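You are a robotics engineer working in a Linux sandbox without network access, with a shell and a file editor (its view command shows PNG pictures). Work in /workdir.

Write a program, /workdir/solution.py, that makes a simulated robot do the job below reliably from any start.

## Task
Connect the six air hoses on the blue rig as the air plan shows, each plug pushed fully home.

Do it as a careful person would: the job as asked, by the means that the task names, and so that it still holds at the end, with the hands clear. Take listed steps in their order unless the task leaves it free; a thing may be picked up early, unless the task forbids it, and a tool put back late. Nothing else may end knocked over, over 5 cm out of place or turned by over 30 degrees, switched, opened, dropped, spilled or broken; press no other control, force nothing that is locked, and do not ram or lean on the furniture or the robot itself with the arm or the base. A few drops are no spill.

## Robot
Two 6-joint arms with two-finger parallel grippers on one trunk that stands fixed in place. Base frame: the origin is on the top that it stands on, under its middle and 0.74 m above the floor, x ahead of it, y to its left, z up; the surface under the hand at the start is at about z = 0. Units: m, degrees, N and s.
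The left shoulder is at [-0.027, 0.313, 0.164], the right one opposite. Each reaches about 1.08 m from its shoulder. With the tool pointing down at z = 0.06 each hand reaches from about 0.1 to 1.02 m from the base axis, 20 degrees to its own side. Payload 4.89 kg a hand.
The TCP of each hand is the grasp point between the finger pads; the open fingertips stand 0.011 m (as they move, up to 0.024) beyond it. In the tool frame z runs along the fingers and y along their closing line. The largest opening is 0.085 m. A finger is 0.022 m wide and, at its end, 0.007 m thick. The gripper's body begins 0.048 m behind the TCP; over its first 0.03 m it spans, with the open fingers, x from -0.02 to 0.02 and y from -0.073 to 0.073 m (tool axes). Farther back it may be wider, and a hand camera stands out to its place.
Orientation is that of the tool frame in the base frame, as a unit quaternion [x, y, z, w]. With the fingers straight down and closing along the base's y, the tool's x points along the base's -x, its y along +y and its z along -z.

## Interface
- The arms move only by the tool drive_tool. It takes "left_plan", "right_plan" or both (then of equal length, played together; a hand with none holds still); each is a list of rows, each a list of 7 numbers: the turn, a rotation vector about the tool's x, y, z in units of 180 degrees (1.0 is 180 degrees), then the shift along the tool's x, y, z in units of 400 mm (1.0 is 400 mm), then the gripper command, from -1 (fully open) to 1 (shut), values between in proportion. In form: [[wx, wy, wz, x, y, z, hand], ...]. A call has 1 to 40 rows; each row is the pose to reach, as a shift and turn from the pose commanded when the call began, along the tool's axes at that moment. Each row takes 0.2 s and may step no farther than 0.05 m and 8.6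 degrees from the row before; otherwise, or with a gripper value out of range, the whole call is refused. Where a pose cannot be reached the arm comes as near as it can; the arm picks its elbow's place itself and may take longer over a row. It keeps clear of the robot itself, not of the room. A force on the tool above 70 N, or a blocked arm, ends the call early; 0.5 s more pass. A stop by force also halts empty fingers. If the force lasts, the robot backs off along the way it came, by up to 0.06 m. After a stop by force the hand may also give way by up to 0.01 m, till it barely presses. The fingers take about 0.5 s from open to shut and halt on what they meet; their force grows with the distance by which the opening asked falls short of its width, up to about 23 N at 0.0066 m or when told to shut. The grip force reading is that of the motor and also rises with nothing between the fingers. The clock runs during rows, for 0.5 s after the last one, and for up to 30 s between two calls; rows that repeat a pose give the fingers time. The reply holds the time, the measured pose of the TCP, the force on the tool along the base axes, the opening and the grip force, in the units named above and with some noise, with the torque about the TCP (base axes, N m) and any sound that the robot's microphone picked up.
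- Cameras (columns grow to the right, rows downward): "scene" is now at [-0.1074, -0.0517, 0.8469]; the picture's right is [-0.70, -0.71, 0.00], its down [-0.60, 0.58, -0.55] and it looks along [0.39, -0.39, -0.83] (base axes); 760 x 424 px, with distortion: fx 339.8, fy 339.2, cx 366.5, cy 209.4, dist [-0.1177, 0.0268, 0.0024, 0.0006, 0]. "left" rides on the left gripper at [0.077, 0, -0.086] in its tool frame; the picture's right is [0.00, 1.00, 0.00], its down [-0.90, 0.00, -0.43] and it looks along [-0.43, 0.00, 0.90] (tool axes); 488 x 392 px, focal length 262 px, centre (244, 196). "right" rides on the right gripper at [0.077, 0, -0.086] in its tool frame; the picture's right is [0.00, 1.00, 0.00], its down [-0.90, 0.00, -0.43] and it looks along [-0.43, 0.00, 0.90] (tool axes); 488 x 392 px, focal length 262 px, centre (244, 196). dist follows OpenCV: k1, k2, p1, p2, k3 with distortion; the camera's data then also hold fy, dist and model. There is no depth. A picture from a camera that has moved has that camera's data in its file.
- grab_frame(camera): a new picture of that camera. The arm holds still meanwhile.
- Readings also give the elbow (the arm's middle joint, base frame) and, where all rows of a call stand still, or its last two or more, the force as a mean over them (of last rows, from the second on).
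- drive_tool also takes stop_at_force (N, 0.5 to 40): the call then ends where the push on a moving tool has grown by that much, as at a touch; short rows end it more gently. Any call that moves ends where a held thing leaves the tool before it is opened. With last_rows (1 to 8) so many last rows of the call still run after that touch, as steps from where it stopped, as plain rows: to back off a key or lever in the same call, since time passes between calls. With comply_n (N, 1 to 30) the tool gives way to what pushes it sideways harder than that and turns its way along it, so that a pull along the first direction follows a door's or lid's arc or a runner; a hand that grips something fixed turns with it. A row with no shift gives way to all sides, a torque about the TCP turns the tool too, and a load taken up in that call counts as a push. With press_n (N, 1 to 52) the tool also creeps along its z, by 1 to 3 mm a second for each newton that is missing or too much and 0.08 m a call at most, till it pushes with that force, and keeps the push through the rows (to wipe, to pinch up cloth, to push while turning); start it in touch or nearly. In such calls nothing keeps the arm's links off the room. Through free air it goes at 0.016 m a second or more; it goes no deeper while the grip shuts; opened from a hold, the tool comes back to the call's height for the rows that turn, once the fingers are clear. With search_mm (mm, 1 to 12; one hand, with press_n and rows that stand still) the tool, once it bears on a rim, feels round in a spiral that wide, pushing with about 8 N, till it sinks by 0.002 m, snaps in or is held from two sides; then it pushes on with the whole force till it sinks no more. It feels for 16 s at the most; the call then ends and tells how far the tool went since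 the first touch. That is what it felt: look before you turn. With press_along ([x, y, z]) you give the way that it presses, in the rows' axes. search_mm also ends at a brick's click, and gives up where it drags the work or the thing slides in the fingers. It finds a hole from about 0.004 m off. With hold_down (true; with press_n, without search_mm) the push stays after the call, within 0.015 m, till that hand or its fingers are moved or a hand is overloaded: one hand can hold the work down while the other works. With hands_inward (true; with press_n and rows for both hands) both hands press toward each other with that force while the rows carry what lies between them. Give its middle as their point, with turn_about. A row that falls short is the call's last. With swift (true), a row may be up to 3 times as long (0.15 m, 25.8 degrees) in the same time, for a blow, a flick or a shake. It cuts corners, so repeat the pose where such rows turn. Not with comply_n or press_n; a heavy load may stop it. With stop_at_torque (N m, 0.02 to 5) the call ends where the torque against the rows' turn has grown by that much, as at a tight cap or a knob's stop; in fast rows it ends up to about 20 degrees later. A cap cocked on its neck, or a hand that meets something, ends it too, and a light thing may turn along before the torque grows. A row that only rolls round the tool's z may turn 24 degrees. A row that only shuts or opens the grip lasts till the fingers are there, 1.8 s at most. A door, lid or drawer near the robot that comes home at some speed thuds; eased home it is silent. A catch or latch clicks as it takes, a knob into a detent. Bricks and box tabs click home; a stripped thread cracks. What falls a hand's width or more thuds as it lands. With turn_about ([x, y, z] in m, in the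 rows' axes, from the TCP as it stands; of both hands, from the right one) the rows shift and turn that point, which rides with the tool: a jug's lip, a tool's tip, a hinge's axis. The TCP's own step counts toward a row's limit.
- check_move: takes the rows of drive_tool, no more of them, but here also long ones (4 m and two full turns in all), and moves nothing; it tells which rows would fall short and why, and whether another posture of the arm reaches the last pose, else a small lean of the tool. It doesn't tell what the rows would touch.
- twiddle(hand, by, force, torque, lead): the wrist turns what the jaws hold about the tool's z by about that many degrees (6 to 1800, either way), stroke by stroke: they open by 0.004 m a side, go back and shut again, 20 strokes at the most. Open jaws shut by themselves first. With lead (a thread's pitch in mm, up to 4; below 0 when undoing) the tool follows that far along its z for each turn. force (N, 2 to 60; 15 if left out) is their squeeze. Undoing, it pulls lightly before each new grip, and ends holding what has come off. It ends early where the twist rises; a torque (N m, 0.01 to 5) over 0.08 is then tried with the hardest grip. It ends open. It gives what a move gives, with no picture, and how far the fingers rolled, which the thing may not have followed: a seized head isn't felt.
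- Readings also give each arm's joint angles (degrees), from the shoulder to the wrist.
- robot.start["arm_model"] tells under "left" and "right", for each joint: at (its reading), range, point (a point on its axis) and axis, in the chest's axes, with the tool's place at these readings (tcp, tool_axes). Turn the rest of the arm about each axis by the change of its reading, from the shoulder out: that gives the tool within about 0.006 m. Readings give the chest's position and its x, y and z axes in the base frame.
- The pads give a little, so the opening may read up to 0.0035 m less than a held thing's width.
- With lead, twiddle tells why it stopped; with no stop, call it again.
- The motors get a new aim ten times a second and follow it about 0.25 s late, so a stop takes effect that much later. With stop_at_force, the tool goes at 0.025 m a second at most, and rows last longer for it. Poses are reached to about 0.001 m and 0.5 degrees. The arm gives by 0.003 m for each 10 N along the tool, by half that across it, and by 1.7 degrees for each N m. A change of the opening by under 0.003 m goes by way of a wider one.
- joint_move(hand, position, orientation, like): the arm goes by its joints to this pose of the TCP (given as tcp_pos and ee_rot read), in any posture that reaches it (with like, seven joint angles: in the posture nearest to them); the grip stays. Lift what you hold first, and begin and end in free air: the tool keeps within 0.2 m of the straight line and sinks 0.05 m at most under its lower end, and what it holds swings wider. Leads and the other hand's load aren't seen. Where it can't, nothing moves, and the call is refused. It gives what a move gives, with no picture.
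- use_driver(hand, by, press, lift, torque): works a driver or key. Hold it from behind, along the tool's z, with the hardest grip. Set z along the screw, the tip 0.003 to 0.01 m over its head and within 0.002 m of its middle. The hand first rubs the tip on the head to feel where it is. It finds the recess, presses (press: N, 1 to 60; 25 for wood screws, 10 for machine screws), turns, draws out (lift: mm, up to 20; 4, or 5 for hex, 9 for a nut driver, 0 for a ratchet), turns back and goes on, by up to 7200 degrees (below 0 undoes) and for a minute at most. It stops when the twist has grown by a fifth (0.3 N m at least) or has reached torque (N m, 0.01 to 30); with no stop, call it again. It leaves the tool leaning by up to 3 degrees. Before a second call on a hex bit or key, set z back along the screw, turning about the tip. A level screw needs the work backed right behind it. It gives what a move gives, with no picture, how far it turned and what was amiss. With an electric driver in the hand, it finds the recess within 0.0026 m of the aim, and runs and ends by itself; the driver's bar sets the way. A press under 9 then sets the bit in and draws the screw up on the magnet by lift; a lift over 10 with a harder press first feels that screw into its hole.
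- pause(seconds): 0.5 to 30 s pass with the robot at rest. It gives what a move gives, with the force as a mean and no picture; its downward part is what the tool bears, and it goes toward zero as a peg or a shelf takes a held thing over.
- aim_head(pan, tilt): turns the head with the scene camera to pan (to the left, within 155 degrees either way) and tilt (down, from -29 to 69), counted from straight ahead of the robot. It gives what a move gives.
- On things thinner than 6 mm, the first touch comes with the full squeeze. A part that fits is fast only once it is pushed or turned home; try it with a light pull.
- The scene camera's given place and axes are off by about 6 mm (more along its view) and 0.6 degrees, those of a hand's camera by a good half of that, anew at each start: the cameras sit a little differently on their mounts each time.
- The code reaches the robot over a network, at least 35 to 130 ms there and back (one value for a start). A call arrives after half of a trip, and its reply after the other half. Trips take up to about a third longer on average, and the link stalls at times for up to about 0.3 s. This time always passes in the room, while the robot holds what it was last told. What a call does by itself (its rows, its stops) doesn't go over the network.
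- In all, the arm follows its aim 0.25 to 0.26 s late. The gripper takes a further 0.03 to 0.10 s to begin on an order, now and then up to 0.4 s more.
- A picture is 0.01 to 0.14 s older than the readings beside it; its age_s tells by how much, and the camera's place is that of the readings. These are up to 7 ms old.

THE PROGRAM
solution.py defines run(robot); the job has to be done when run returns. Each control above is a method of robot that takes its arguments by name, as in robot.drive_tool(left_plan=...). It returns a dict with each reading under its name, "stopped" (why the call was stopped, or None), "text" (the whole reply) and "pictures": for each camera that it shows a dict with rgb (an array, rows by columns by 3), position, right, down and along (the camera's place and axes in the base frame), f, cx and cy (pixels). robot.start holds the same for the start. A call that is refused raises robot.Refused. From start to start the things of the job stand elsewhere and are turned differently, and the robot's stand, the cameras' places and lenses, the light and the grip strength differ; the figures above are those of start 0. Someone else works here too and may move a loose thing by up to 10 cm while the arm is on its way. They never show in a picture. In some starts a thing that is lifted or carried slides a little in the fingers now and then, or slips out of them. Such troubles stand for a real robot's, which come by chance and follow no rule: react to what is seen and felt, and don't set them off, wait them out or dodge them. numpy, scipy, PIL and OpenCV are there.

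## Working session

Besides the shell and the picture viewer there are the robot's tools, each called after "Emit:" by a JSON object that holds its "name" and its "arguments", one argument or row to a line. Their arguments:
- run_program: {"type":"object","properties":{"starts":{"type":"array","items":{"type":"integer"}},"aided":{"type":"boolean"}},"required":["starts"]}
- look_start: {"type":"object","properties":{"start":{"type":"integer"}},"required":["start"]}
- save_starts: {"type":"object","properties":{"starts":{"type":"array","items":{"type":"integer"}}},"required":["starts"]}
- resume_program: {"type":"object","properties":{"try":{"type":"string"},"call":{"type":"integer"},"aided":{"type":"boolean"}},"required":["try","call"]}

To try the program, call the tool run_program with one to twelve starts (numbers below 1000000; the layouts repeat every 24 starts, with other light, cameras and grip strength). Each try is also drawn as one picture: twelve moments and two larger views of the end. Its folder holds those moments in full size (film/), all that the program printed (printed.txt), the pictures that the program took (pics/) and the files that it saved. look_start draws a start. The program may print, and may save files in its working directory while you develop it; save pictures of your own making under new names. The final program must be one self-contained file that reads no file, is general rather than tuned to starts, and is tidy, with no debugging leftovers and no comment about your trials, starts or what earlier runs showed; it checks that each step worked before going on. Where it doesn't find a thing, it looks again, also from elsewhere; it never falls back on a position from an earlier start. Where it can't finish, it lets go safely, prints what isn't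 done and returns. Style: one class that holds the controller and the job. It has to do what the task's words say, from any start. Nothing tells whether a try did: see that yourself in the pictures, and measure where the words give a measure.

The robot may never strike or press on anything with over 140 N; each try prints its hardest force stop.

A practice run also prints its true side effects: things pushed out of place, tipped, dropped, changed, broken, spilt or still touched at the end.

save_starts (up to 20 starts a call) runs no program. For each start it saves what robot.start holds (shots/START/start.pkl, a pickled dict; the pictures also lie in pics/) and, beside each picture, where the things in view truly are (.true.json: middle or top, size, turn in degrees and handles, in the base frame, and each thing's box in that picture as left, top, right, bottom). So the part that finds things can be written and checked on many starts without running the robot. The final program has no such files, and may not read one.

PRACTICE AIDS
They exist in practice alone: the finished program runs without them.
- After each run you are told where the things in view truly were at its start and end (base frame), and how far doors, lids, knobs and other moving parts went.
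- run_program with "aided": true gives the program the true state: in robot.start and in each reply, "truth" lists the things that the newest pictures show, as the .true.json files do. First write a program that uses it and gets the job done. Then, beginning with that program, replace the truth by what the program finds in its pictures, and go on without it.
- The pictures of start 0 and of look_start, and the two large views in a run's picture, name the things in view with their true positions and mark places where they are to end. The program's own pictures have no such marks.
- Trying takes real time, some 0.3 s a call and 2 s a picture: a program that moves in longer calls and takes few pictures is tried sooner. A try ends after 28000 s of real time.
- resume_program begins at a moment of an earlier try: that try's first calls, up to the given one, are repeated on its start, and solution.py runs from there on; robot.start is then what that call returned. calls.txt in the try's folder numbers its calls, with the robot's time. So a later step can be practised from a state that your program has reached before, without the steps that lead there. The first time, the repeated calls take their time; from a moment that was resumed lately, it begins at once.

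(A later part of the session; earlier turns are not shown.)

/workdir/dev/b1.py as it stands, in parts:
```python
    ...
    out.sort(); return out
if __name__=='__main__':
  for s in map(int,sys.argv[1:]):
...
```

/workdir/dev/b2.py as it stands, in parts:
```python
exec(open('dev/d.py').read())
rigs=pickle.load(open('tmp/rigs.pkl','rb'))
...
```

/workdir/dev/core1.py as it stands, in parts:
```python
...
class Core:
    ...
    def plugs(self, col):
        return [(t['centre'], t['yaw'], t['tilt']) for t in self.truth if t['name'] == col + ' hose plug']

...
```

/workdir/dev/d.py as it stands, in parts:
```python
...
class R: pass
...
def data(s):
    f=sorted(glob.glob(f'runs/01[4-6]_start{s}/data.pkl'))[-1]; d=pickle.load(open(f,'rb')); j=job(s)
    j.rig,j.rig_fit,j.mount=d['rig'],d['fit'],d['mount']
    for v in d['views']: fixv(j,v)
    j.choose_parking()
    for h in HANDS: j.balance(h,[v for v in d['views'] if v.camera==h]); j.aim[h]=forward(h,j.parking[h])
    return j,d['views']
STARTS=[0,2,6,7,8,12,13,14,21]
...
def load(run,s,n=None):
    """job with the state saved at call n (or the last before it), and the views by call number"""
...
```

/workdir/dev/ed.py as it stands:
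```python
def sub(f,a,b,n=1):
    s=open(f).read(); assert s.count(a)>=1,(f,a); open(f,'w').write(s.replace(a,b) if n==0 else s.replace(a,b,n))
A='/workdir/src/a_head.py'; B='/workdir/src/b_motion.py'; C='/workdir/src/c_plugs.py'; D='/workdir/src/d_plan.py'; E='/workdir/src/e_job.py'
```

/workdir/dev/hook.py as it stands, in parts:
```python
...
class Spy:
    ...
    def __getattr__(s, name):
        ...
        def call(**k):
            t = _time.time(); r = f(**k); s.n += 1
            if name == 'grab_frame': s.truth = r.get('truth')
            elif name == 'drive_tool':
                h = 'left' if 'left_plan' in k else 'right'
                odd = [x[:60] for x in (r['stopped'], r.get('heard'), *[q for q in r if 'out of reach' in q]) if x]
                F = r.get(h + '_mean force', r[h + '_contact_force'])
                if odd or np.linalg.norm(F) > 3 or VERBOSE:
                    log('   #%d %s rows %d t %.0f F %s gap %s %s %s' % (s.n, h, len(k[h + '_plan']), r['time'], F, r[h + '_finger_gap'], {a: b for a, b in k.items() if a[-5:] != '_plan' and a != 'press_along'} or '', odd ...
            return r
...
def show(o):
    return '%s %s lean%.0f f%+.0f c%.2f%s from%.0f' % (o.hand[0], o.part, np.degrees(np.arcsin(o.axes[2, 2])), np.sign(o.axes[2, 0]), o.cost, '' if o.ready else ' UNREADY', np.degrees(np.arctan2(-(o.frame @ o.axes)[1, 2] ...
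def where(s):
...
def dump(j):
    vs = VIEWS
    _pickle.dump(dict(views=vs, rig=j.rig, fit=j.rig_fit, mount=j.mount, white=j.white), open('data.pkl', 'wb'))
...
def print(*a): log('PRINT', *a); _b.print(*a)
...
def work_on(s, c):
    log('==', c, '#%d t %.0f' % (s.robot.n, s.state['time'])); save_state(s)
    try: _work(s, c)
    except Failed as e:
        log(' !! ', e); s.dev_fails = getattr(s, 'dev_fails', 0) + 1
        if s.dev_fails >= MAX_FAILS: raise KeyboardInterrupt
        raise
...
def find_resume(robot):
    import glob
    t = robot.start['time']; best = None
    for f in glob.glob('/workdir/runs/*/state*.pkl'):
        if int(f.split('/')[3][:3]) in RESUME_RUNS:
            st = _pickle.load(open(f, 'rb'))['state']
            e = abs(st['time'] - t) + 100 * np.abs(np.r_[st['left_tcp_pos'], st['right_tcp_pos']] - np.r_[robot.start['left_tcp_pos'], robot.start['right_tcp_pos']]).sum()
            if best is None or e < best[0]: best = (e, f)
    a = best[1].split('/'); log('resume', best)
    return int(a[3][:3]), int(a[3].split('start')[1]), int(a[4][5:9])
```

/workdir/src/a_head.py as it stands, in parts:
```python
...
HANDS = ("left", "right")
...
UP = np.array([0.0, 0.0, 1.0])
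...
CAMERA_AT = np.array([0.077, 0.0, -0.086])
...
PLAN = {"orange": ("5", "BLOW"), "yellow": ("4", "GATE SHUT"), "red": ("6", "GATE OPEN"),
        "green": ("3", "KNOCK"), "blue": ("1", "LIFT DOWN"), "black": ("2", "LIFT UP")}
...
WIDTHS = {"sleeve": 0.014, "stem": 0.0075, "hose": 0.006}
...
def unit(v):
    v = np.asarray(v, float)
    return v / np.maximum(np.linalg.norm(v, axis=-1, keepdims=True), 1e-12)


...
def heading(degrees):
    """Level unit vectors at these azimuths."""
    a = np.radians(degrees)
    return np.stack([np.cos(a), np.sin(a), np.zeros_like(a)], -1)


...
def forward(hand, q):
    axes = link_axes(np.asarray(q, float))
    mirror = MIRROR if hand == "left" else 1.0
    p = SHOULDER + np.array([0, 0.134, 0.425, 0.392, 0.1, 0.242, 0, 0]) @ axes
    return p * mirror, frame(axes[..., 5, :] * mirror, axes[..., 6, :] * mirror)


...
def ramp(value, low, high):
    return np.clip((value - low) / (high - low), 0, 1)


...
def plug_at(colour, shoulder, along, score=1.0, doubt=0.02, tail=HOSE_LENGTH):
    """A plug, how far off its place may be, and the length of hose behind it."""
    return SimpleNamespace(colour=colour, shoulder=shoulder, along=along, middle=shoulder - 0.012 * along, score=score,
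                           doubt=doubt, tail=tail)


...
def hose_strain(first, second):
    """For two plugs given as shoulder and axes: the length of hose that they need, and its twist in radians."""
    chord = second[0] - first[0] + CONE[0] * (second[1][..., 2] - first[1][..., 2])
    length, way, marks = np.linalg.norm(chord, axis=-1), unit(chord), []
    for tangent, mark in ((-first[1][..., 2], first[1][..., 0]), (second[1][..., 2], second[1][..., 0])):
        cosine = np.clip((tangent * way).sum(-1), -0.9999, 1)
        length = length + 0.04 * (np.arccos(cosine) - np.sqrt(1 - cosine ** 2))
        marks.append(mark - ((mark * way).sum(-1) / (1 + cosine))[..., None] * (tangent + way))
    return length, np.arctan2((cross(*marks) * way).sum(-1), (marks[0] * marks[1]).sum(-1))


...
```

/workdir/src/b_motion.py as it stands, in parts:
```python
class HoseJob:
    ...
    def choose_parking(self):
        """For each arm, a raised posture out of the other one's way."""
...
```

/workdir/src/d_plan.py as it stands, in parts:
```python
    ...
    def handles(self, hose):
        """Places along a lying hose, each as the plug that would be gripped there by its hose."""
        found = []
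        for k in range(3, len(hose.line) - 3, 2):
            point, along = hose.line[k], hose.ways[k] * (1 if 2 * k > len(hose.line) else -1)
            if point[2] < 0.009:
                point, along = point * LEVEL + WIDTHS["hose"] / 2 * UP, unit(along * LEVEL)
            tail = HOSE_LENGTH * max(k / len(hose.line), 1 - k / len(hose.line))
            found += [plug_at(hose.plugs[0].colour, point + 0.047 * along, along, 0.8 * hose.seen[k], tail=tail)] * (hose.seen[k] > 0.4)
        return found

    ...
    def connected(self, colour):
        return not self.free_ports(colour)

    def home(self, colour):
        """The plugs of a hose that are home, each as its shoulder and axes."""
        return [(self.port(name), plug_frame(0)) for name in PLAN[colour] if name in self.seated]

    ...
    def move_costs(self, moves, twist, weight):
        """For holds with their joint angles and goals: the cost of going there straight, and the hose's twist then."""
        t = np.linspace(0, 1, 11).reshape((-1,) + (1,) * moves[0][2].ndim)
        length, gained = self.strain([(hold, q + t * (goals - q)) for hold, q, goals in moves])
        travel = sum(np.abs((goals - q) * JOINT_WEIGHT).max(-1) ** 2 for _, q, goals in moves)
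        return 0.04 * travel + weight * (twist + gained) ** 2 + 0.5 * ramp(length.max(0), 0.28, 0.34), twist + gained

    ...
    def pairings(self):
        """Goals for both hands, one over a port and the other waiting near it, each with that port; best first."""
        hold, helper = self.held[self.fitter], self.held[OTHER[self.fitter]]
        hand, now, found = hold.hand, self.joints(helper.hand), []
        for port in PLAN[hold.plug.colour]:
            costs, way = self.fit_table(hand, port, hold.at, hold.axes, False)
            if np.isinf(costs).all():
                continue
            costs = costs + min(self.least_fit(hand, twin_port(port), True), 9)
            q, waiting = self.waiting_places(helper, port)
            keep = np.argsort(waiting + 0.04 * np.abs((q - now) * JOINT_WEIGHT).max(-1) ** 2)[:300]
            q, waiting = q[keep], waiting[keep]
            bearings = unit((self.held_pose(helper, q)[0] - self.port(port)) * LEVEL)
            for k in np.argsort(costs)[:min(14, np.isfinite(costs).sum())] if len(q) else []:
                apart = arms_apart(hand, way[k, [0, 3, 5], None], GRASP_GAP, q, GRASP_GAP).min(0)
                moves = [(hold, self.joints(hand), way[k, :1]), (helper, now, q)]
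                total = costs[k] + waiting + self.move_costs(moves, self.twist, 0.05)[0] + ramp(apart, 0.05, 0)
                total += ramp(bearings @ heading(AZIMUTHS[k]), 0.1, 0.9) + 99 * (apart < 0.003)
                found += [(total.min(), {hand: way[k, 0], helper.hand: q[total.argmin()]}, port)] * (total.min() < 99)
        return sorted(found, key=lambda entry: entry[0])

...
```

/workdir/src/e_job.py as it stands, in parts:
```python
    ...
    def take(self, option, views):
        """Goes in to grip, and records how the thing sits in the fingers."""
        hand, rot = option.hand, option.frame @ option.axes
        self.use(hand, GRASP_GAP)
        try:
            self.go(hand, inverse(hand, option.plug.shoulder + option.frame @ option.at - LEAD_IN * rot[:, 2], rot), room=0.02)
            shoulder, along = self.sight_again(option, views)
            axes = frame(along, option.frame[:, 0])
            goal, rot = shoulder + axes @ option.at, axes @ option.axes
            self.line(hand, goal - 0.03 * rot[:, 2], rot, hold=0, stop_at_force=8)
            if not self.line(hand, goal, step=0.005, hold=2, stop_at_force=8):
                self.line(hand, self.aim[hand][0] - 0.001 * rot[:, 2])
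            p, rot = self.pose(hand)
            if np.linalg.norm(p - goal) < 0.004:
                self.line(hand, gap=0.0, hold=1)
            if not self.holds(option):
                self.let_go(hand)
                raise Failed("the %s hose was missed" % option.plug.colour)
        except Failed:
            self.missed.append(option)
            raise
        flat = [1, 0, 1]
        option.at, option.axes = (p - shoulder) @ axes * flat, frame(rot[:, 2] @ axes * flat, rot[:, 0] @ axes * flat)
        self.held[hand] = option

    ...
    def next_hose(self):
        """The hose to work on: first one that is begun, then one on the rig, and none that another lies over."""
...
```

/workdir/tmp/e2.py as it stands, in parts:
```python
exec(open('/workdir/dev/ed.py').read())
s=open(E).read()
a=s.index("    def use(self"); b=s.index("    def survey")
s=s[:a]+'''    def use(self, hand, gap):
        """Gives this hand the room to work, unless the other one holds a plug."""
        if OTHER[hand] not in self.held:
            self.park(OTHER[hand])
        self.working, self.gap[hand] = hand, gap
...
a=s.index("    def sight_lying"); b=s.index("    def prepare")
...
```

```bash
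cd /workdir; cat > dev/m0.py <<'EOF'
exec(open('dev/d.py').read())
out={}
for s in STARTS:
    j,V=data(s)
    for c in PLAN: j.find_hose(c,V,j.rig+(-0.04,0.04,0),(0.36,0.57))
    for c in j.lying: j.note_crossings(c,V)
    out[s]=dict(rig=j.rig,rig_fit=j.rig_fit,lying=j.lying); print(s,{c:(len(h.plugs),h.under) for c,h in j.lying.items()},flush=True)
pickle.dump(out,open('tmp/lying.pkl','wb'))
EOF
cat > dev/m1.py <<'EOF'
exec(open('dev/d.py').read())
import traceback
class Mock:
    class Refused(Exception): pass
    def __init__(s,j): s.j=j; s.t=0
    def drive_tool(s,**k):
        j=s.j; st=dict(j.state); st.update(text='',stopped=None,heard=None)
        for h in HANDS:
            if h+'_plan' in k:
                rows=np.array(k[h+'_plan']); p,r=j.aim[h]
                d=np.linalg.norm(np.diff(np.vstack([np.zeros(3),rows[:,3:6]*0.4]),axis=0),axis=1)
                R_=Rotation.from_rotvec(np.vstack([np.zeros(3),rows[:,:3]*np.pi])); a=np.degrees((R_[:-1].inv()*R_[1:]).magnitude())
                assert d.max()<=0.05 and a.max()<=8.6,(d.max(),a.max())
                dt=0.5+np.maximum(0.2,d/0.025*('stop_at_force' in k)).sum()
                st[h+'_tcp_pos']=p+r@rows[-1,3:6]*0.4; st[h+'_ee_rot']=Rotation.from_matrix(r@R_[-1].as_matrix()).as_quat()
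                st[h+'_finger_gap']=j.gap[h] if j.gap[h]>0 else WIDTHS[j.want[h]]
        if 'press_n' in k: st['heard']='snap'; h=[x[:-5] for x in k if x.endswith('_plan')][0]; st[h+'_tcp_pos']=st[h+'_tcp_pos']-0.035*UP; dt=6
        s.t+=dt; st['time']=s.t
        return st
def show(o): return '%s %s lean%.0f f%+.0f c%.2f%s' % (o.hand[0], o.part, np.degrees(np.arcsin(o.axes[2, 2])), np.sign(o.axes[2, 0]), o.cost, '' if o.ready else ' UNREADY')
class Dry(HoseJob):
    def look(s,c): return SimpleNamespace(pos=s.aim[c][0]+s.aim[c][1]@CAMERA_AT)
    def clutter(s,o,v): return 0
    def find_hose(s,*a): return True
    def note_crossings(s,*a): pass
    def pinned(s,p,v): return True
    def find_plugs(s,colour,views,*a):
        g=s.loose[colour]
        if s.home(colour): return [plug_at(colour,g.shoulder,g.along)]
        d=heading(s.rng.uniform(0,360)); return [plug_at(colour,g.shoulder+0.05*d,unit(-UP+0.45*heading(s.rng.uniform(0,360))))]
    def sight_again(s,o,v): return o.plug.shoulder,o.plug.along
    def take(s,o,v): s.want[o.hand]=o.part; HoseJob.take(s,o,v); s.txt+=' [%s]'%show(o)
    def carry(s,e):
        r=HoseJob.carry(s,e); s.txt+=' c%.2f(%d/%d)%s tw%.0f'%(r[0],[x is r for x in e].index(True),len(e),r[2] if r[2:] else '',np.degrees(s.twist)); return r
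L=pickle.load(open('tmp/lying.pkl','rb'))
def dry(st):
    r=R(); r.start=pickle.load(open(f'shots/{st%24}/start.pkl','rb')); j=Dry(r); j.robot=Mock(j); j.want={}; vars(j).update(L[st]); j.lying=dict(j.lying)
    for h in j.lying.values(): h.plugs=[plug_at(p.colour,p.shoulder,p.along,p.score) for p in h.plugs]
    j.choose_parking(); j.working='right'
    for h in HANDS: j.aim[h]=forward(h,j.parking[h])
    print('== start',st,j.rig.round(2)); fails=0
    while j.next_hose() and fails<4:
        c=j.next_hose(); j.txt=''; t0=j.robot.t; c0=time.process_time()
        while not j.connected(c) and fails<4 and j.next_hose()==c:
            try: j.work_on(c)
            except Failed as e: j.txt+=' !!%s'%e; fails+=1; j.failures[c]+=1
        print('%-6s t%.0f cpu%.0f'%(c,j.robot.t-t0,time.process_time()-c0),j.txt,flush=True)
    return j
if __name__=='__main__':
    for st in map(int,sys.argv[1:]): dry(st)
EOF
time python3 dev/m0.py; time python3 dev/m1.py 21
```

```text
0 {'orange': (2, []), 'yellow': (2, []), 'red': (2, []), 'green': (2, []), 'blue': (2, ['yellow']), 'black': (2, [])}
2 {'orange': (2, []), 'yellow': (2, []), 'red': (2, ['black']), 'green': (2, []), 'blue': (2, []), 'black': (2, [])}
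6 {'orange': (1, []), 'yellow': (2, []), 'red': (2, []), 'green': (2, []), 'blue': (2, []), 'black': (2, [])}
7 {'orange': (2, []), 'yellow': (2, []), 'red': (2, []), 'green': (2, ['red']), 'blue': (2, []), 'black': (2, [])}
8 {'orange': (2, []), 'yellow': (2, []), 'red': (2, []), 'green': (2, []), 'blue': (2, []), 'black': (2, [])}
12 {'orange': (2, []), 'yellow': (2, []), 'red': (2, []), 'green': (2, []), 'blue': (2, ['orange']), 'black': (2, [])}
13 {'orange': (2, []), 'yellow': (2, []), 'red': (2, []), 'green': (2, []), 'blue': (2, []), 'black': (2, [])}
14 {'orange': (2, []), 'yellow': (2, []), 'red': (2, []), 'green': (2, []), 'blue': (2, []), 'black': (2, [])}
21 {'orange': (2, []), 'yellow': (2, []), 'red': (2, []), 'green': (2, []), 'blue': (2, []), 'black': (2, [])}
== start 21 [ 0.35 -0.36  0.  ]
real	4m17.096s
user	4m9.049s
sys	0m1.447s
Traceback (most recent call last):
  File "/workdir/dev/m1.py", line 50, in <module>
    for st in map(int,sys.argv[1:]): dry(st)
                                     ~~~^^^^
  File "/workdir/dev/m1.py", line 45, in dry
    try: j.work_on(c)
         ~~~~~~~~~^^^
  File "<string>", line 1643, in work_on
  File "<string>", line 1621, in fit
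  File "<string>", line 1187, in pairings
TypeError: can't multiply sequence by non-int of type 'numpy.bool'

real	0m7.938s
user	0m7.046s
sys	0m0.587s
```

```bash
cd /workdir; python3 - <<'EOF'
exec(open('dev/ed.py').read())
sub(D,'''                found += [(total.min(), {hand: way[k, 0], helper.hand: q[total.argmin()]}, port)] * (total.min() < 99)
''','''                if total.min() < 99:
                    found.append((total.min(), {hand: way[k, 0], helper.hand: q[total.argmin()]}, port))
''')
sub(D,'''            found += [plug_at(hose.plugs[0].colour, point + 0.047 * along, along, 0.8 * hose.seen[k], tail=tail)] * (hose.seen[k] > 0.4)
''','''            if hose.seen[k] > 0.4:
                found.append(plug_at(hose.plugs[0].colour, point + 0.047 * along, along, 0.8 * hose.seen[k], tail=tail))
''')
EOF
(python3 dev/m1.py 21 0 > tmp/o1.txt 2>&1 &  python3 dev/m1.py 12 2 > tmp/o2.txt 2>&1; wait); cat tmp/o1.txt tmp/o2.txt | cut -c1-330
```

```text
== start 21 [ 0.35 -0.36  0.  ]
orange t139 cpu15  [r sleeve lean40 f+1 c0.08] c0.26(0/16) tw0 [l stem lean-0 f+1 c0.03] c0.22(0/22)5 tw54 c0.70(0/16) tw55 [r sleeve lean40 f+1 c0.59] c0.20(0/8)BLOW tw31
yellow t132 cpu17  [r sleeve lean40 f-1 c0.12] c0.34(0/16) tw0 [l stem lean20 f+1 c0.19] c0.19(0/25)GATE SHUT tw71 c0.79(0/16) tw81 [r sleeve lean55 f+1 c0.54] c0.09(0/21)4 tw17
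red    t135 cpu15  [r sleeve lean48 f+1 c0.10] c0.29(0/16) tw0 [l stem lean0 f+1 c0.00] c0.37(1/20)6 tw-51 c0.73(0/16) tw-41 [r sleeve lean48 f+1 c0.55] c0.23(0/6)GATE OPEN tw-14
green  t157 cpu25  [l sleeve lean48 f+1 c0.17] c0.28(0/16) tw0 [r stem lean-25 f+1 c0.03] c0.53(1/23)3 tw-74 c1.14(0/16) tw-39 [l sleeve lean48 f+1 c0.79] c0.48(0/16)KNOCK tw98
blue   t137 cpu16  [r sleeve lean48 f+1 c0.23] c0.28(0/16) tw0 [l stem lean20 f+1 c0.18] c0.29(0/22)1 tw-19 c1.24(0/16) tw-29 [r sleeve lean25 f+1 c1.09] c0.55(0/6)LIFT DOWN tw71
black  t114 cpu154  [r stem lean-25 f+1 c0.94] c0.73(0/16) tw0 [l sleeve lean62 f+1 c0.68] c0.86(0/27)2 tw52 c0.83(0/13) tw87 [l sleeve lean55 f+1 c0.65] !!no free way for the right arm !!no free way for the right arm !!no free way for the right arm !!no free way for the right arm
== start 0 [ 0.35 -0.56  0.  ]
orange t141 cpu11  [r sleeve lean48 f+1 c0.12] c0.29(0/16) tw0 [l stem lean0 f+1 c0.02] c0.26(0/28)5 tw-407 c1.89(0/16) tw-348 [r sleeve lean48 f+1 c1.22] c0.80(0/19)BLOW tw-127
yellow t184 cpu27  [r sleeve lean40 f-1 c0.12] c0.35(0/16) tw0 [l stem lean-0 f+1 c0.02] c0.49(0/23)GATE SHUT tw-230 c2.18(0/16) tw-146 [r sleeve lean55 f+1 c1.50] c1.04(0/23)4 tw-136
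red    t125 cpu19  [r sleeve lean48 f+1 c0.14] c0.27(0/16) tw0 [l stem lean-0 f+1 c0.00] c0.43(1/24)6 tw-49 c0.77(0/16) tw-94 [r sleeve lean48 f+1 c0.64] c0.28(0/11)GATE OPEN tw13
green  t150 cpu14  [r sleeve lean48 f+1 c0.32] c0.28(0/16) tw0 [l stem lean-0 f+1 c0.01] c1.24(0/27)KNOCK tw-3 c0.88(0/16) tw-93 [r sleeve lean48 f+1 c0.67] c4.33(2/14)3 tw144
blue   t76 cpu174  [r sleeve lean25 f+1 c0.55] c0.28(0/16) tw0 [l stem lean0 f+1 c0.00] c2.15(1/9)1 tw-201 !!no free way for the right arm !!no free way for the right arm !!no free way for the right arm !!no free way for the right arm
== start 12 [ 0.2  -0.01  0.  ]
orange t124 cpu29  [r stem lean20 f+1 c0.46] c0.13(0/16) tw0 [l sleeve lean48 f+1 c0.05] c0.16(0/23)5 tw28 c0.71(0/16) tw28 [l sleeve lean62 f+1 c0.50] c0.11(0/19)BLOW tw1
yellow t36 cpu9  !!no way to take the yellow hose !!no way to take the yellow hose !!no way to take the yellow hose !!no way to take the yellow hose
== start 2 [ 0.35 -0.56  0.  ]
orange t130 cpu12  [r sleeve lean25 f+1 c0.10] c0.28(0/16) tw0 [l stem lean-0 f+1 c0.01] c0.27(0/11)5 tw-8 c0.47(0/16) tw-24 [r sleeve lean40 f+1 c0.38] c0.07(0/9)BLOW tw9
yellow t136 cpu13  [r sleeve lean48 f+1 c0.09] c0.28(0/16) tw0 [l stem lean-0 f+1 c0.03] c0.47(0/26)GATE SHUT tw100 c0.64(0/16) tw83 [r sleeve lean55 f+1 c0.45] c0.13(0/23)4 tw29
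green  t121 cpu14  [r sleeve lean48 f+1 c0.33] c0.29(0/16) tw0 [l stem lean-0 f+1 c0.01] c0.96(1/28)KNOCK tw28 c0.78(0/16) tw61 [r sleeve lean55 f+1 c0.65] c0.25(0/20)3 tw-2
blue   t154 cpu15  [r sleeve lean48 f+1 c0.39] c0.29(0/16) tw0 [l stem lean0 f+1 c0.00] c1.20(0/22)LIFT DOWN tw72 c0.74(0/16) tw114 [r sleeve lean62 f+1 c0.49] c0.10(0/25)1 tw-11
black  t165 cpu18  [r sleeve lean40 f+1 c0.91] c0.31(0/16) tw0 [l stem lean0 f+1 c0.01] c2.56(2/13)2 tw82 c2.20(0/16) tw35 [r sleeve lean40 f+1 c2.05] c1.70(0/6)LIFT UP tw157
red    t145 cpu22  [r sleeve lean40 f+1 c0.64] c0.26(0/16) tw0 [l stem lean0 f+1 c0.01] c1.06(0/10)6 tw-461 c4.19(0/16) tw-453 [r sleeve lean40 f-1 c2.28] c1.91(0/17)GATE OPEN tw-141
```

```bash
cd /workdir; python3 - <<'EOF'
exec(open('dev/ed.py').read())
sub(A,"        length = length + 0.04 * (np.arccos(cosine) - np.sqrt(1 - cosine ** 2))\n","        length = length + 0.04 * (np.arccos(cosine) - np.sqrt(1 - cosine ** 2)) + 0.25 * ramp(cosine, -0.7, -1)\n")
sub(D,"t = np.linspace(0, 1, 11)","t = np.linspace(0, 1, 17)")
sub(D,"0.5 * ramp(length.max(0), 0.28, 0.34)","ramp(length.max(0), 0.28, 0.4)")
s=open('dev/m1.py').read()
s=s.replace("""            except Failed as e: j.txt+=' !!%s'%e; fails+=1; j.failures[c]+=1
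""","""            except Failed as e:
                j.txt+=' !!%s'%e; fails+=2; j.failures[c]+=1; tb=traceback.extract_tb(e.__traceback__); j.txt+=str([f.name for f in tb][2:])
                pickle.dump({k:v for k,v in vars(j).items() if k!='robot'},open('tmp/dry%d.pkl'%st,'wb'))
""")
open('dev/m1.py','w').write(s)
EOF
(python3 dev/m1.py 21 > tmp/o1.txt 2>&1 &  python3 dev/m1.py 12 0 > tmp/o2.txt 2>&1; wait); cat tmp/o1.txt tmp/o2.txt | cut -c1-330
```

```text
== start 21 [ 0.35 -0.36  0.  ]
orange t142 cpu17  [r sleeve lean40 f+1 c0.08] c0.26(0/16) tw0 [l stem lean-0 f+1 c0.03] c0.24(0/22)5 tw62 c0.82(0/16) tw93 [r sleeve lean40 f+1 c0.55] c0.21(0/8)BLOW tw29
yellow t137 cpu18  [r sleeve lean40 f-1 c0.12] c0.28(0/16) tw0 [l stem lean-0 f+1 c0.00] c0.24(0/26)GATE SHUT tw-61 c1.50(0/16) tw-68 [r sleeve lean62 f+1 c1.24] c0.86(0/25)4 tw-134
red    t91 cpu110  [r sleeve lean48 f+1 c0.10] c0.28(0/16) tw0 [l stem lean-0 f+1 c0.02] c0.86(0/20)GATE OPEN tw-133 c2.16(0/16) tw-174 !!no free way for the right arm['pass_on', 'sight_plug', 'close_views', 'look_at', 'go'] c2.17(0/16) tw-170 !!no free way for the right arm['pass_on', 'sight_plug', 'close_views', 'look_at', 'go
== start 12 [ 0.2  -0.01  0.  ]
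orange t139 cpu34  [r stem lean20 f+1 c0.46] c0.13(0/16) tw0 [l sleeve lean48 f+1 c0.05] c0.16(0/23)5 tw28 c0.69(0/16) tw70 [l sleeve lean62 f+1 c0.55] c0.13(0/19)BLOW tw-18
yellow t19 cpu6  !!no way to take the yellow hose['pick_up'] !!no way to take the yellow hose['pick_up']
== start 0 [ 0.35 -0.56  0.  ]
orange t129 cpu11  [r sleeve lean48 f+1 c0.12] c0.29(0/16) tw0 [l stem lean0 f+1 c0.02] c0.42(0/28)BLOW tw108 c0.97(0/16) tw105 [r sleeve lean40 f+1 c0.79] c0.47(0/16)5 tw-14
yellow t149 cpu15  [r sleeve lean40 f-1 c0.12] c0.31(0/16) tw0 [l stem lean0 f+1 c0.00] c0.64(0/25)GATE SHUT tw-114 c0.92(0/16) tw-94 [r sleeve lean62 f+1 c0.79] c0.44(0/26)4 tw-91
red    t147 cpu23  [r sleeve lean48 f+1 c0.14] c0.28(0/16) tw0 [l stem lean-0 f+1 c0.01] c2.27(0/26)6 tw-336 c1.91(0/16) tw-300 [r sleeve lean48 f+1 c0.89] c0.45(0/11)GATE OPEN tw-44
green  t133 cpu19  [r sleeve lean48 f+1 c0.32] c0.28(0/16) tw0 [l stem lean0 f+1 c0.00] c0.93(0/27)KNOCK tw80 c0.94(0/16) tw93 [r sleeve lean40 f+1 c0.75] c0.34(0/9)3 tw-16
blue   t78 cpu91  [r sleeve lean25 f+1 c0.55] c0.28(0/16) tw0 [l stem lean0 f+1 c0.03] c2.06(0/8)1 tw-209 !!no free way for the right arm['use', 'park', 'go'] !!no free way for the right arm['use', 'park', 'go']
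```

```bash
cd /workdir && ls && wc -l src/*.py dev/*.py && cat b.sh && cat src/a_head.py
```

```text
b.sh
dev
lg.sh
pics
runs
shots
sm.sh
solution.py
src
start0
tmp
   322 src/a_head.py
   391 src/b_motion.py
   203 src/c_plugs.py
   347 src/d_plan.py
   462 src/e_job.py
    23 dev/b1.py
    11 dev/b2.py
    23 dev/ba.py
    39 dev/base.py
    28 dev/cam.py
   363 dev/core1.py
    46 dev/d.py
   347 dev/d_job_old.py
    13 dev/e1.py
    18 dev/e2.py
     3 dev/ed.py
    28 dev/f1.py
   123 dev/hook.py
    58 dev/kin.py
     4 dev/logp.py
     8 dev/m0.py
    52 dev/m1.py
    16 dev/mont.py
    27 dev/o1.py
    34 dev/o2.py
    28 dev/o3.py
    12 dev/o4.py
     5 dev/p1.py
    34 dev/p2.py
    17 dev/p3.py
    29 dev/p4.py
    20 dev/p5.py
    16 dev/q1.py
    16 dev/q2.py
    13 dev/q3.py
    14 dev/q4.py
     8 dev/r1.py
    12 dev/r2.py
    38 dev/r3.py
    27 dev/r4.py
    20 dev/s1.py
    14 dev/t1.py
    26 dev/t2.py
    13 dev/t3.py
    25 dev/t4.py
    19 dev/t5.py
    35 dev/t6.py
    11 dev/u1.py
     7 dev/u10.py
    10 dev/u2.py
     5 dev/u3.py
    23 dev/u4.py
    13 dev/u5.py
    10 dev/u6.py
    12 dev/u7.py
     9 dev/u8.py
    10 dev/u9.py
  3540 total
cd /workdir; cat src/*.py dev/hook.py dev/${1:-r1}.py > solution.py; python3 -m pyflakes solution.py 2>/dev/null | head; python3 -c "import ast;ast.parse(open('solution.py').read())"
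"""Connects six air hoses on the blue rig as the air plan shows."""
import re
from functools import lru_cache
from itertools import permutations, product
from types import SimpleNamespace

import cv2
import numpy as np
from scipy.interpolate import make_interp_spline
from scipy.ndimage import maximum_filter1d, minimum_filter1d
from scipy.optimize import least_squares
from scipy.spatial.transform import Rotation

HANDS = ("left", "right")
OTHER = {"left": "right", "right": "left"}
UP = np.array([0.0, 0.0, 1.0])
LEVEL = np.array([1.0, 1.0, 0.0])

# The right arm; the left one is its mirror image.
MIRROR = np.array([1.0, -1.0, 1.0])
SHOULDER = np.array([0.06, -0.42, 0.164])
JOINT_LOW = np.radians([-165, -90, 16, -60, 18, -168])
JOINT_HIGH = np.radians([165, 107, 160, 267, 162, 168])
JOINT_WEIGHT = np.array([1.6, 1.6, 1.2, 0.8, 0.6, 0.4])
FULL_GAP = 0.085
CAMERA_AT = np.array([0.077, 0.0, -0.086])
CAMERA_TILT = np.radians(25.5)

# The air plan: the valve and the port of each hose, in the order that leaves the hand the most room.
PLAN = {"orange": ("5", "BLOW"), "yellow": ("4", "GATE SHUT"), "red": ("6", "GATE OPEN"),
        "green": ("3", "KNOCK"), "blue": ("1", "LIFT DOWN"), "black": ("2", "LIFT UP")}

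# The rig, from the middle of its plate: ports, and blocks as x, x, y, y, top.
PORTS = {
    "1": (0.069, 0.110, 0.070), "2": (0.069, 0.066, 0.070), "3": (0.069, 0.022, 0.070),
    "4": (0.069, -0.022, 0.070), "5": (0.069, -0.066, 0.070), "6": (0.069, -0.110, 0.070),
    "KNOCK": (-0.012, 0.070, 0.054), "BLOW": (-0.012, -0.064, 0.054),
    "LIFT UP": (-0.089, 0.099, 0.044), "LIFT DOWN": (-0.089, 0.045, 0.044),
    "GATE OPEN": (-0.089, -0.037, 0.044), "GATE SHUT": (-0.089, -0.091, 0.044),
}
PLATE = (-0.130, 0.130, -0.140, 0.140, 0.006)
SOLENOIDS = (0.087, 0.108, -0.126, 0.126, 0.056)
BLOCKS = [
    (0.036, 0.087, -0.128, 0.128, 0.070),
    (-0.043, 0.003, 0.044, 0.093, 0.054), (-0.043, 0.003, -0.089, -0.040, 0.054),
    (-0.119, -0.074, 0.021, 0.121, 0.044), (-0.119, -0.074, -0.115, -0.015, 0.044),
]
RIG_BOXES = [PLATE, SOLENOIDS] + BLOCKS

# Hue in degrees and saturation, against the white of the rig's blocks.
TINTS = {"blue": (221, 0.60), "green": (135, 0.52), "yellow": (46, 0.72), "orange": (23.5, 0.76), "red": (0.5, 0.68),
         "brass": (40.5, 0.68)}
# What must not show beside a plug. Shadows are black too, but less so than a black plug.
BESIDE = {colour: "blackest" if colour == "black" else colour for colour in PLAN}
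# A plug's parts from its shoulder toward its tip: start, end, radius.
STEM, SLEEVE, CONE, STUB = (0, 0.030, 0.00375), (-0.024, 0, 0.007), (-0.032, -0.024, 0.0047), (-0.045, -0.032, 0.003)
HOSE_LENGTH = 0.31
# What the fingers may grip, and how: the tool's lean from square to it in degrees, and 1 with the camera toward the tip.
WIDTHS = {"sleeve": 0.014, "stem": 0.0075, "hose": 0.006}
GRIPS = {"sleeve": [(10, -1), (20, -1), (30, -1), (40, -1), (0, 1), (25, 1), (40, 1), (48, 1), (55, 1), (62, 1)],
         "stem": [(-25, 1), (0, 1), (20, 1), (-25, -1), (0, -1), (20, -1)],
         "hose": [(0, 1), (25, 1), (25, -1), (48, 1)]}
GRASP_GAP = 0.026
LEAD_IN = 0.075
# Heights of a plug over its port on its way in, and the sides from which the hand may come.
DESCENT = np.array([0.10, 0.07, 0.04, 0.001])
AZIMUTHS = np.arange(0, 360, 10)
# What it costs to pass a hose from hand to hand once more.
PASSING = 0.9

# The robot's mast as spheres: x, y, z, radius.
MAST = np.vstack([[(0, 0, 0.0, 0.06), (0, 0, 0.05, 0.055), (-0.02, 0, 0.105, 0.04), (0.03, 0, 0.107, 0.036),
                   (0.068, 0, 0.107, 0.036)], np.linspace((0.005, 0, 0.1, 0.031), (-0.16, 0, 0.92, 0.031), 24)])


def unit(v):
    v = np.asarray(v, float)
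    return v / np.maximum(np.linalg.norm(v, axis=-1, keepdims=True), 1e-12)


def cross(a, b):
    a, b = np.asarray(a), np.asarray(b)
    return a[..., [1, 2, 0]] * b[..., [2, 0, 1]] - a[..., [2, 0, 1]] * b[..., [1, 2, 0]]


def heading(degrees):
    """Level unit vectors at these azimuths."""
    a = np.radians(degrees)
    return np.stack([np.cos(a), np.sin(a), np.zeros_like(a)], -1)


def frame(z, x):
    """Rotation matrices with this z axis and an x axis as near to the given one as can be."""
    z, x = np.broadcast_arrays(unit(z), np.asarray(x, float))
    x = unit(x - z * (x * z).sum(-1, keepdims=True))
    return np.stack([x, cross(z, x), z], -1)


def distances(points, others):
    """The distance of each point from each of a list of others."""
    flat = np.reshape(points, (-1, others.shape[1]))
    left = np.column_stack([-2 * others, np.ones(len(others)), np.einsum("ij,ij->i", others, others)])
    right = np.column_stack([flat, np.einsum("ij,ij->i", flat, flat), np.ones(len(flat))])
    squared = left.astype(np.float32) @ right.astype(np.float32).T
    return np.sqrt(np.abs(squared, out=squared), out=squared).T.reshape(np.shape(points)[:-1] + (len(others),))


def off_spheres(points, spheres):
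    """The distance of each point from the nearest of these spheres, given as rows of x, y, z, radius."""
    gaps = distances(points, spheres[:, :3])
    gaps -= spheres[:, 3].astype(np.float32)
    return gaps.min(-1, initial=1.0)


def box_distance(points, box):
    """Signed distance from a box that stands on the ground, given as x, x, y, y, top."""
    x, y, z = points[..., 0], points[..., 1], points[..., 2]
    dx, dy, dz = np.maximum(box[0] - x, x - box[1]), np.maximum(box[2] - y, y - box[3]), z - box[4]
    outside = np.sqrt(np.maximum(dx, 0) ** 2 + np.maximum(dy, 0) ** 2 + np.maximum(dz, 0) ** 2)
    return outside + np.minimum(np.maximum(np.maximum(dx, dy), dz), 0)


def box_range(eye, sight, boxes):
    """How far these lines of sight go before they meet one of the boxes; 2 m at most."""
    nearest = np.full(sight.shape[:-1], 2.0)
    for x0, x1, y0, y1, top in boxes:
        low, high = [(np.array(corner) - eye) / (sight + 1e-9) for corner in ((x0, y0, -0.01), (x1, y1, top))]
        enter, leave = np.minimum(low, high).max(-1), np.maximum(low, high).min(-1)
        nearest = np.where((0 < enter) & (enter < leave), np.minimum(nearest, enter), nearest)
    return nearest


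def link_axes(q):
    """The right arm's directions: up, shoulder axis, upper arm, forearm, wrist link, tool z, x and y."""
    pan, lift, elbow, bend, swing, roll = [q[..., i, None] for i in range(6)]
    out = heading(np.degrees(pan[..., 0]))
    normal = cross(UP, out)
    upper = out * np.sin(lift) + UP * np.cos(lift)
    fore = out * np.sin(lift + elbow) + UP * np.cos(lift + elbow)
    wrist = out * np.cos(lift + elbow - bend) - UP * np.sin(lift + elbow - bend)
    z = normal * np.cos(swing) + cross(normal, wrist) * np.sin(swing)
    x = -wrist * np.cos(roll) - cross(z, wrist) * np.sin(roll)
    return np.stack([0 * out + UP, normal, upper, fore, wrist, z, x, cross(z, x)], -2)


def forward(hand, q):
    axes = link_axes(np.asarray(q, float))
    mirror = MIRROR if hand == "left" else 1.0
    p = SHOULDER + np.array([0, 0.134, 0.425, 0.392, 0.1, 0.242, 0, 0]) @ axes
    return p * mirror, frame(axes[..., 5, :] * mirror, axes[..., 6, :] * mirror)


def inverse(hand, p, rot):
    """Joint angles for tool poses, in the elbow-up posture; not a number where out of reach."""
    mirror = MIRROR if hand == "left" else 1.0
    x, z = rot[..., 0] * mirror, rot[..., 2] * mirror
    w = p * mirror - 0.242 * z - SHOULDER
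    with np.errstate(invalid="ignore", divide="ignore"):
        pan = np.arctan2(w[..., 1], w[..., 0]) - np.arcsin(0.134 / np.hypot(w[..., 0], w[..., 1]))
        out = heading(np.degrees(pan))
        normal = cross(UP, out)
        wrist = unit(cross(z, normal))
        v = w - 0.1 * wrist
        reach, rise = (v * out).sum(-1), v[..., 2]
        elbow = np.arccos((reach ** 2 + rise ** 2 - 0.425 ** 2 - 0.392 ** 2) / (2 * 0.425 * 0.392))
        lift = np.arctan2(reach, rise) - np.arctan2(0.392 * np.sin(elbow), 0.425 + 0.392 * np.cos(elbow))
        bend = (lift + elbow - np.arctan2(-wrist[..., 2], (wrist * out).sum(-1)) + 1.33) % (2 * np.pi) - 1.33
        roll = np.arctan2(-(x * cross(z, wrist)).sum(-1), -(x * wrist).sum(-1))
        swing = np.arccos((z * normal).sum(-1))
        return np.stack([wrap(pan), lift, elbow, bend, swing, roll], -1)


def finger_reach(gap):
    """How far the fingertips stand beyond the TCP at this opening."""
    return np.sqrt(0.0575 ** 2 - (0.037 - (0.0854 - gap) / 2) ** 2) - 0.033


@lru_cache(maxsize=None)
def arm_model(gap):
    """The arm as spheres: part (base, upper arm, forearm, wrist, hand, finger), weights of link_axes, radius."""
    def chain(part, start, end, radius, count):
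        return [[part, *c, *[0] * (8 - len(c)), radius] for c in np.linspace(start, end, count)]

    wrist = [0, 0.134, 0.425, 0.392, 0.1]
    tip, half = finger_reach(gap), gap / 2
    hand = [(4, 0, 0, -0.115, 0.040), (4, 0, 0, -0.092, 0.038), (4, 0.083, 0, -0.099, 0.022),
            (4, 0.055, 0, -0.117, 0.014)]
    for s in (-1, 1):
        hand += [(4, 0, s * 0.047, -0.072, 0.020), (4, 0, s * (0.034 + 0.5 * half), tip - 0.068, 0.015),
                 (4, 0, s * (0.006 + 0.6 * half), tip - 0.062, 0.018), (4, 0, s * (0.017 + half), tip - 0.047, 0.015)]
        for x in (-0.007, 0.007):
            hand += [(5, x, s * (0.008 + half), tip - 0.028, 0.008), (5, x, s * (0.005 + half), tip - 0.015, 0.005),
                     (5, x, s * (0.004 + half), tip - 0.004, 0.004)]
    table = np.array(
        chain(0, [-0.13], [0.02], 0.062, 4)
        + chain(1, [0, 0.05], [0, 0.155], 0.062, 3) + chain(1, [0, 0.138, 0.05], [0, 0.138, 0.375], 0.052, 7)
        + chain(2, [0, 0.02, 0.425], [0, 0.155, 0.425], 0.062, 3)
        + chain(2, [0, 0.007, 0.425, 0.06], [0, 0.007, 0.425, 0.35], 0.042, 7)
        + chain(3, [0, -0.013, 0.425, 0.392], [0, 0.095, 0.425, 0.392], 0.043, 3)
        + chain(3, wrist[:4] + [-0.015], wrist[:4] + [0.06], 0.043, 3)
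        + chain(3, wrist + [-0.02], wrist + [0.10], 0.042, 4)
        + [[part, *wrist, 0.242 + z, x, y, radius] for part, x, y, z, radius in hand])
    return table[:, 0], table[:, 1:9], table[:, 9]


def arm_spheres(hand, q, gap):
    part, weights, radius = arm_model(gap)
    return part, (SHOULDER + weights @ link_axes(q)) * (MIRROR if hand == "left" else 1.0), radius


def arms_apart(hand, q, gap, other, other_gap):
    """How much farther than need be the two arms are from each other, for rows of joint angles of both."""
    spheres = []
    for part, centres, radius in (arm_spheres(hand, q, gap), arm_spheres(OTHER[hand], other, other_gap)):
        spheres.append((centres.astype(np.float32), np.float32(radius + np.interp(part, (3, 4, 5), (0.025, 0.008, 0.002)))))
    (a, a_radius), (b, b_radius) = spheres
    squared = (a * a).sum(-1)[..., None] + (b * b).sum(-1)[..., None, :] - 2 * a @ np.swapaxes(b, -1, -2)
    return ((np.sqrt(np.abs(squared)) - b_radius).min(-1) - a_radius).min(-1)


def project(view, points):
    c = (np.asarray(points, float) - view.pos) @ view.rot.T
    depth = np.maximum(c[..., 2], 1e-3)
    x, y = c[..., 0] / depth, c[..., 1] / depth
    if view.dist.any():
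        k1, k2, p1, p2, k3 = view.dist
        r2 = np.minimum(x * x + y * y, 2.5)
        k = 1 + r2 * (k1 + r2 * (k2 + r2 * k3))
        x, y = x * k + 2 * p1 * x * y + p2 * (r2 + 2 * x * x), y * k + p1 * (r2 + 2 * y * y) + 2 * p2 * x * y
    return np.stack([view.lens[0, 0] * x + view.lens[0, 2], view.lens[1, 1] * y + view.lens[1, 2]], -1)


def rays(view, pixels):
    flat = cv2.undistortPoints(np.asarray(pixels, float).reshape(-1, 1, 2), view.lens, view.dist)[:, 0]
    return unit(np.column_stack([flat, np.ones(len(flat))]) @ view.rot).reshape(np.shape(pixels)[:-1] + (3,))


def sample(image, pixels):
    """The image's values at these pixel positions; zero outside it."""
    flat = np.clip(pixels, -9, 9999).astype(np.float32).reshape(-1, 2)
    grid = np.concatenate([flat, np.zeros((-len(flat) % 1024, 2), np.float32)]).reshape(-1, 1024, 2)
    out = cv2.remap(image, grid, None, cv2.INTER_LINEAR).reshape((-1,) + image.shape[2:])
    return out[:len(flat)].reshape(pixels.shape[:-1] + image.shape[2:])


def visible(view, points):
    """From 0 to 1, whether a picture shows these points, unhidden by the robot and the rig."""
    pixels = project(view, points)
    behind = np.linalg.norm(points - view.pos, axis=-1) - sample(view.range, pixels)
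    return sample(view.clear, pixels) * ramp(behind, 0.015, 0.005)


def ramp(value, low, high):
    return np.clip((value - low) / (high - low), 0, 1)


def plug_frame(azimuth, pitch=0.0, roll=0.0):
    """Axes of a plug, with z toward its tip, from angles in degrees; it points down at pitch 0."""
    level, pitch = heading(azimuth), np.radians(pitch)[..., None]
    axes = frame(level * np.sin(pitch) - UP * np.cos(pitch), level * np.cos(pitch) + UP * np.sin(pitch))
    return axes @ frame(UP, heading(roll))


def grip_pose(part, lean, face, depth):
    """The tool's place and axes in the plug's frame, with the fingers ending this far beyond its axis."""
    s, c = np.sin(np.radians(lean)), np.cos(np.radians(lean))
    z = np.array([-c, 0, s])
    place = {"sleeve": -0.004 - 0.011 * c, "stem": 0.018 + 0.012 * max(s, 0), "hose": -0.036 - 0.011 * c}[part]
    fingertip = np.array([0.011 * abs(s) - depth, 0, place])
    return fingertip - finger_reach(WIDTHS[part]) * z, frame(z, face * np.array([s, 0, c]))


def twin_port(port):
    """The port that the air plan joins to this one."""
    return next(pair[pair[0] == port] for pair in PLAN.values() if port in pair)


def plug_at(colour, shoulder, along, score=1.0, doubt=0.02, tail=HOSE_LENGTH):
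    """A plug, how far off its place may be, and the length of hose behind it."""
    return SimpleNamespace(colour=colour, shoulder=shoulder, along=along, middle=shoulder - 0.012 * along, score=score,
                           doubt=doubt, tail=tail)


def hanging_from(shoulder, along, tail):
    """About where the shoulder of the far plug hangs from a held one."""
    return shoulder - along * (0.085, 0.085, 0.12) - 0.72 * tail * UP


def laid_flat(shoulder, along, tolerance):
    """A plug's pose, set flat on the table if it nearly is."""
    if abs(shoulder[2] + along[2] * SLEEVE[0] / 2 - SLEEVE[2]) > tolerance or abs(along[2]) > 0.055:
        return shoulder, along
    return np.r_[shoulder[:2], SLEEVE[2]], unit(along * LEVEL)


def hose_curve(start, start_along, end, end_along, length=HOSE_LENGTH):
    """The curve of a hose between two plugs, given by their shoulders and directions."""
    start, end = start + CONE[0] * start_along, end + CONE[0] * end_along
    t = np.linspace(0, 1, 31)[:, None]
    pull = np.linspace(0.02, 0.25, 47)[:, None, None]
    curves = ((1 - t) ** 3 * start + 3 * t * (1 - t) ** 2 * (start - pull * start_along)
              + 3 * t ** 2 * (1 - t) * (end - pull * end_along) + t ** 3 * end)
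    return curves[np.abs(np.linalg.norm(np.diff(curves, axis=1), axis=-1).sum(-1) - length).argmin()]


def hose_strain(first, second):
    """For two plugs given as shoulder and axes: the length of hose that they need, and its twist in radians."""
    chord = second[0] - first[0] + CONE[0] * (second[1][..., 2] - first[1][..., 2])
    length, way, marks = np.linalg.norm(chord, axis=-1), unit(chord), []
    for tangent, mark in ((-first[1][..., 2], first[1][..., 0]), (second[1][..., 2], second[1][..., 0])):
        cosine = np.clip((tangent * way).sum(-1), -0.9999, 1)
        length = length + 0.04 * (np.arccos(cosine) - np.sqrt(1 - cosine ** 2)) + 0.25 * ramp(cosine, -0.7, -1)
        marks.append(mark - ((mark * way).sum(-1) / (1 + cosine))[..., None] * (tangent + way))
    return length, np.arctan2((cross(*marks) * way).sum(-1), (marks[0] * marks[1]).sum(-1))


def wrap(angle):
    return (angle + np.pi) % (2 * np.pi) - np.pi


class Failed(Exception):
    """A step did not work."""
```

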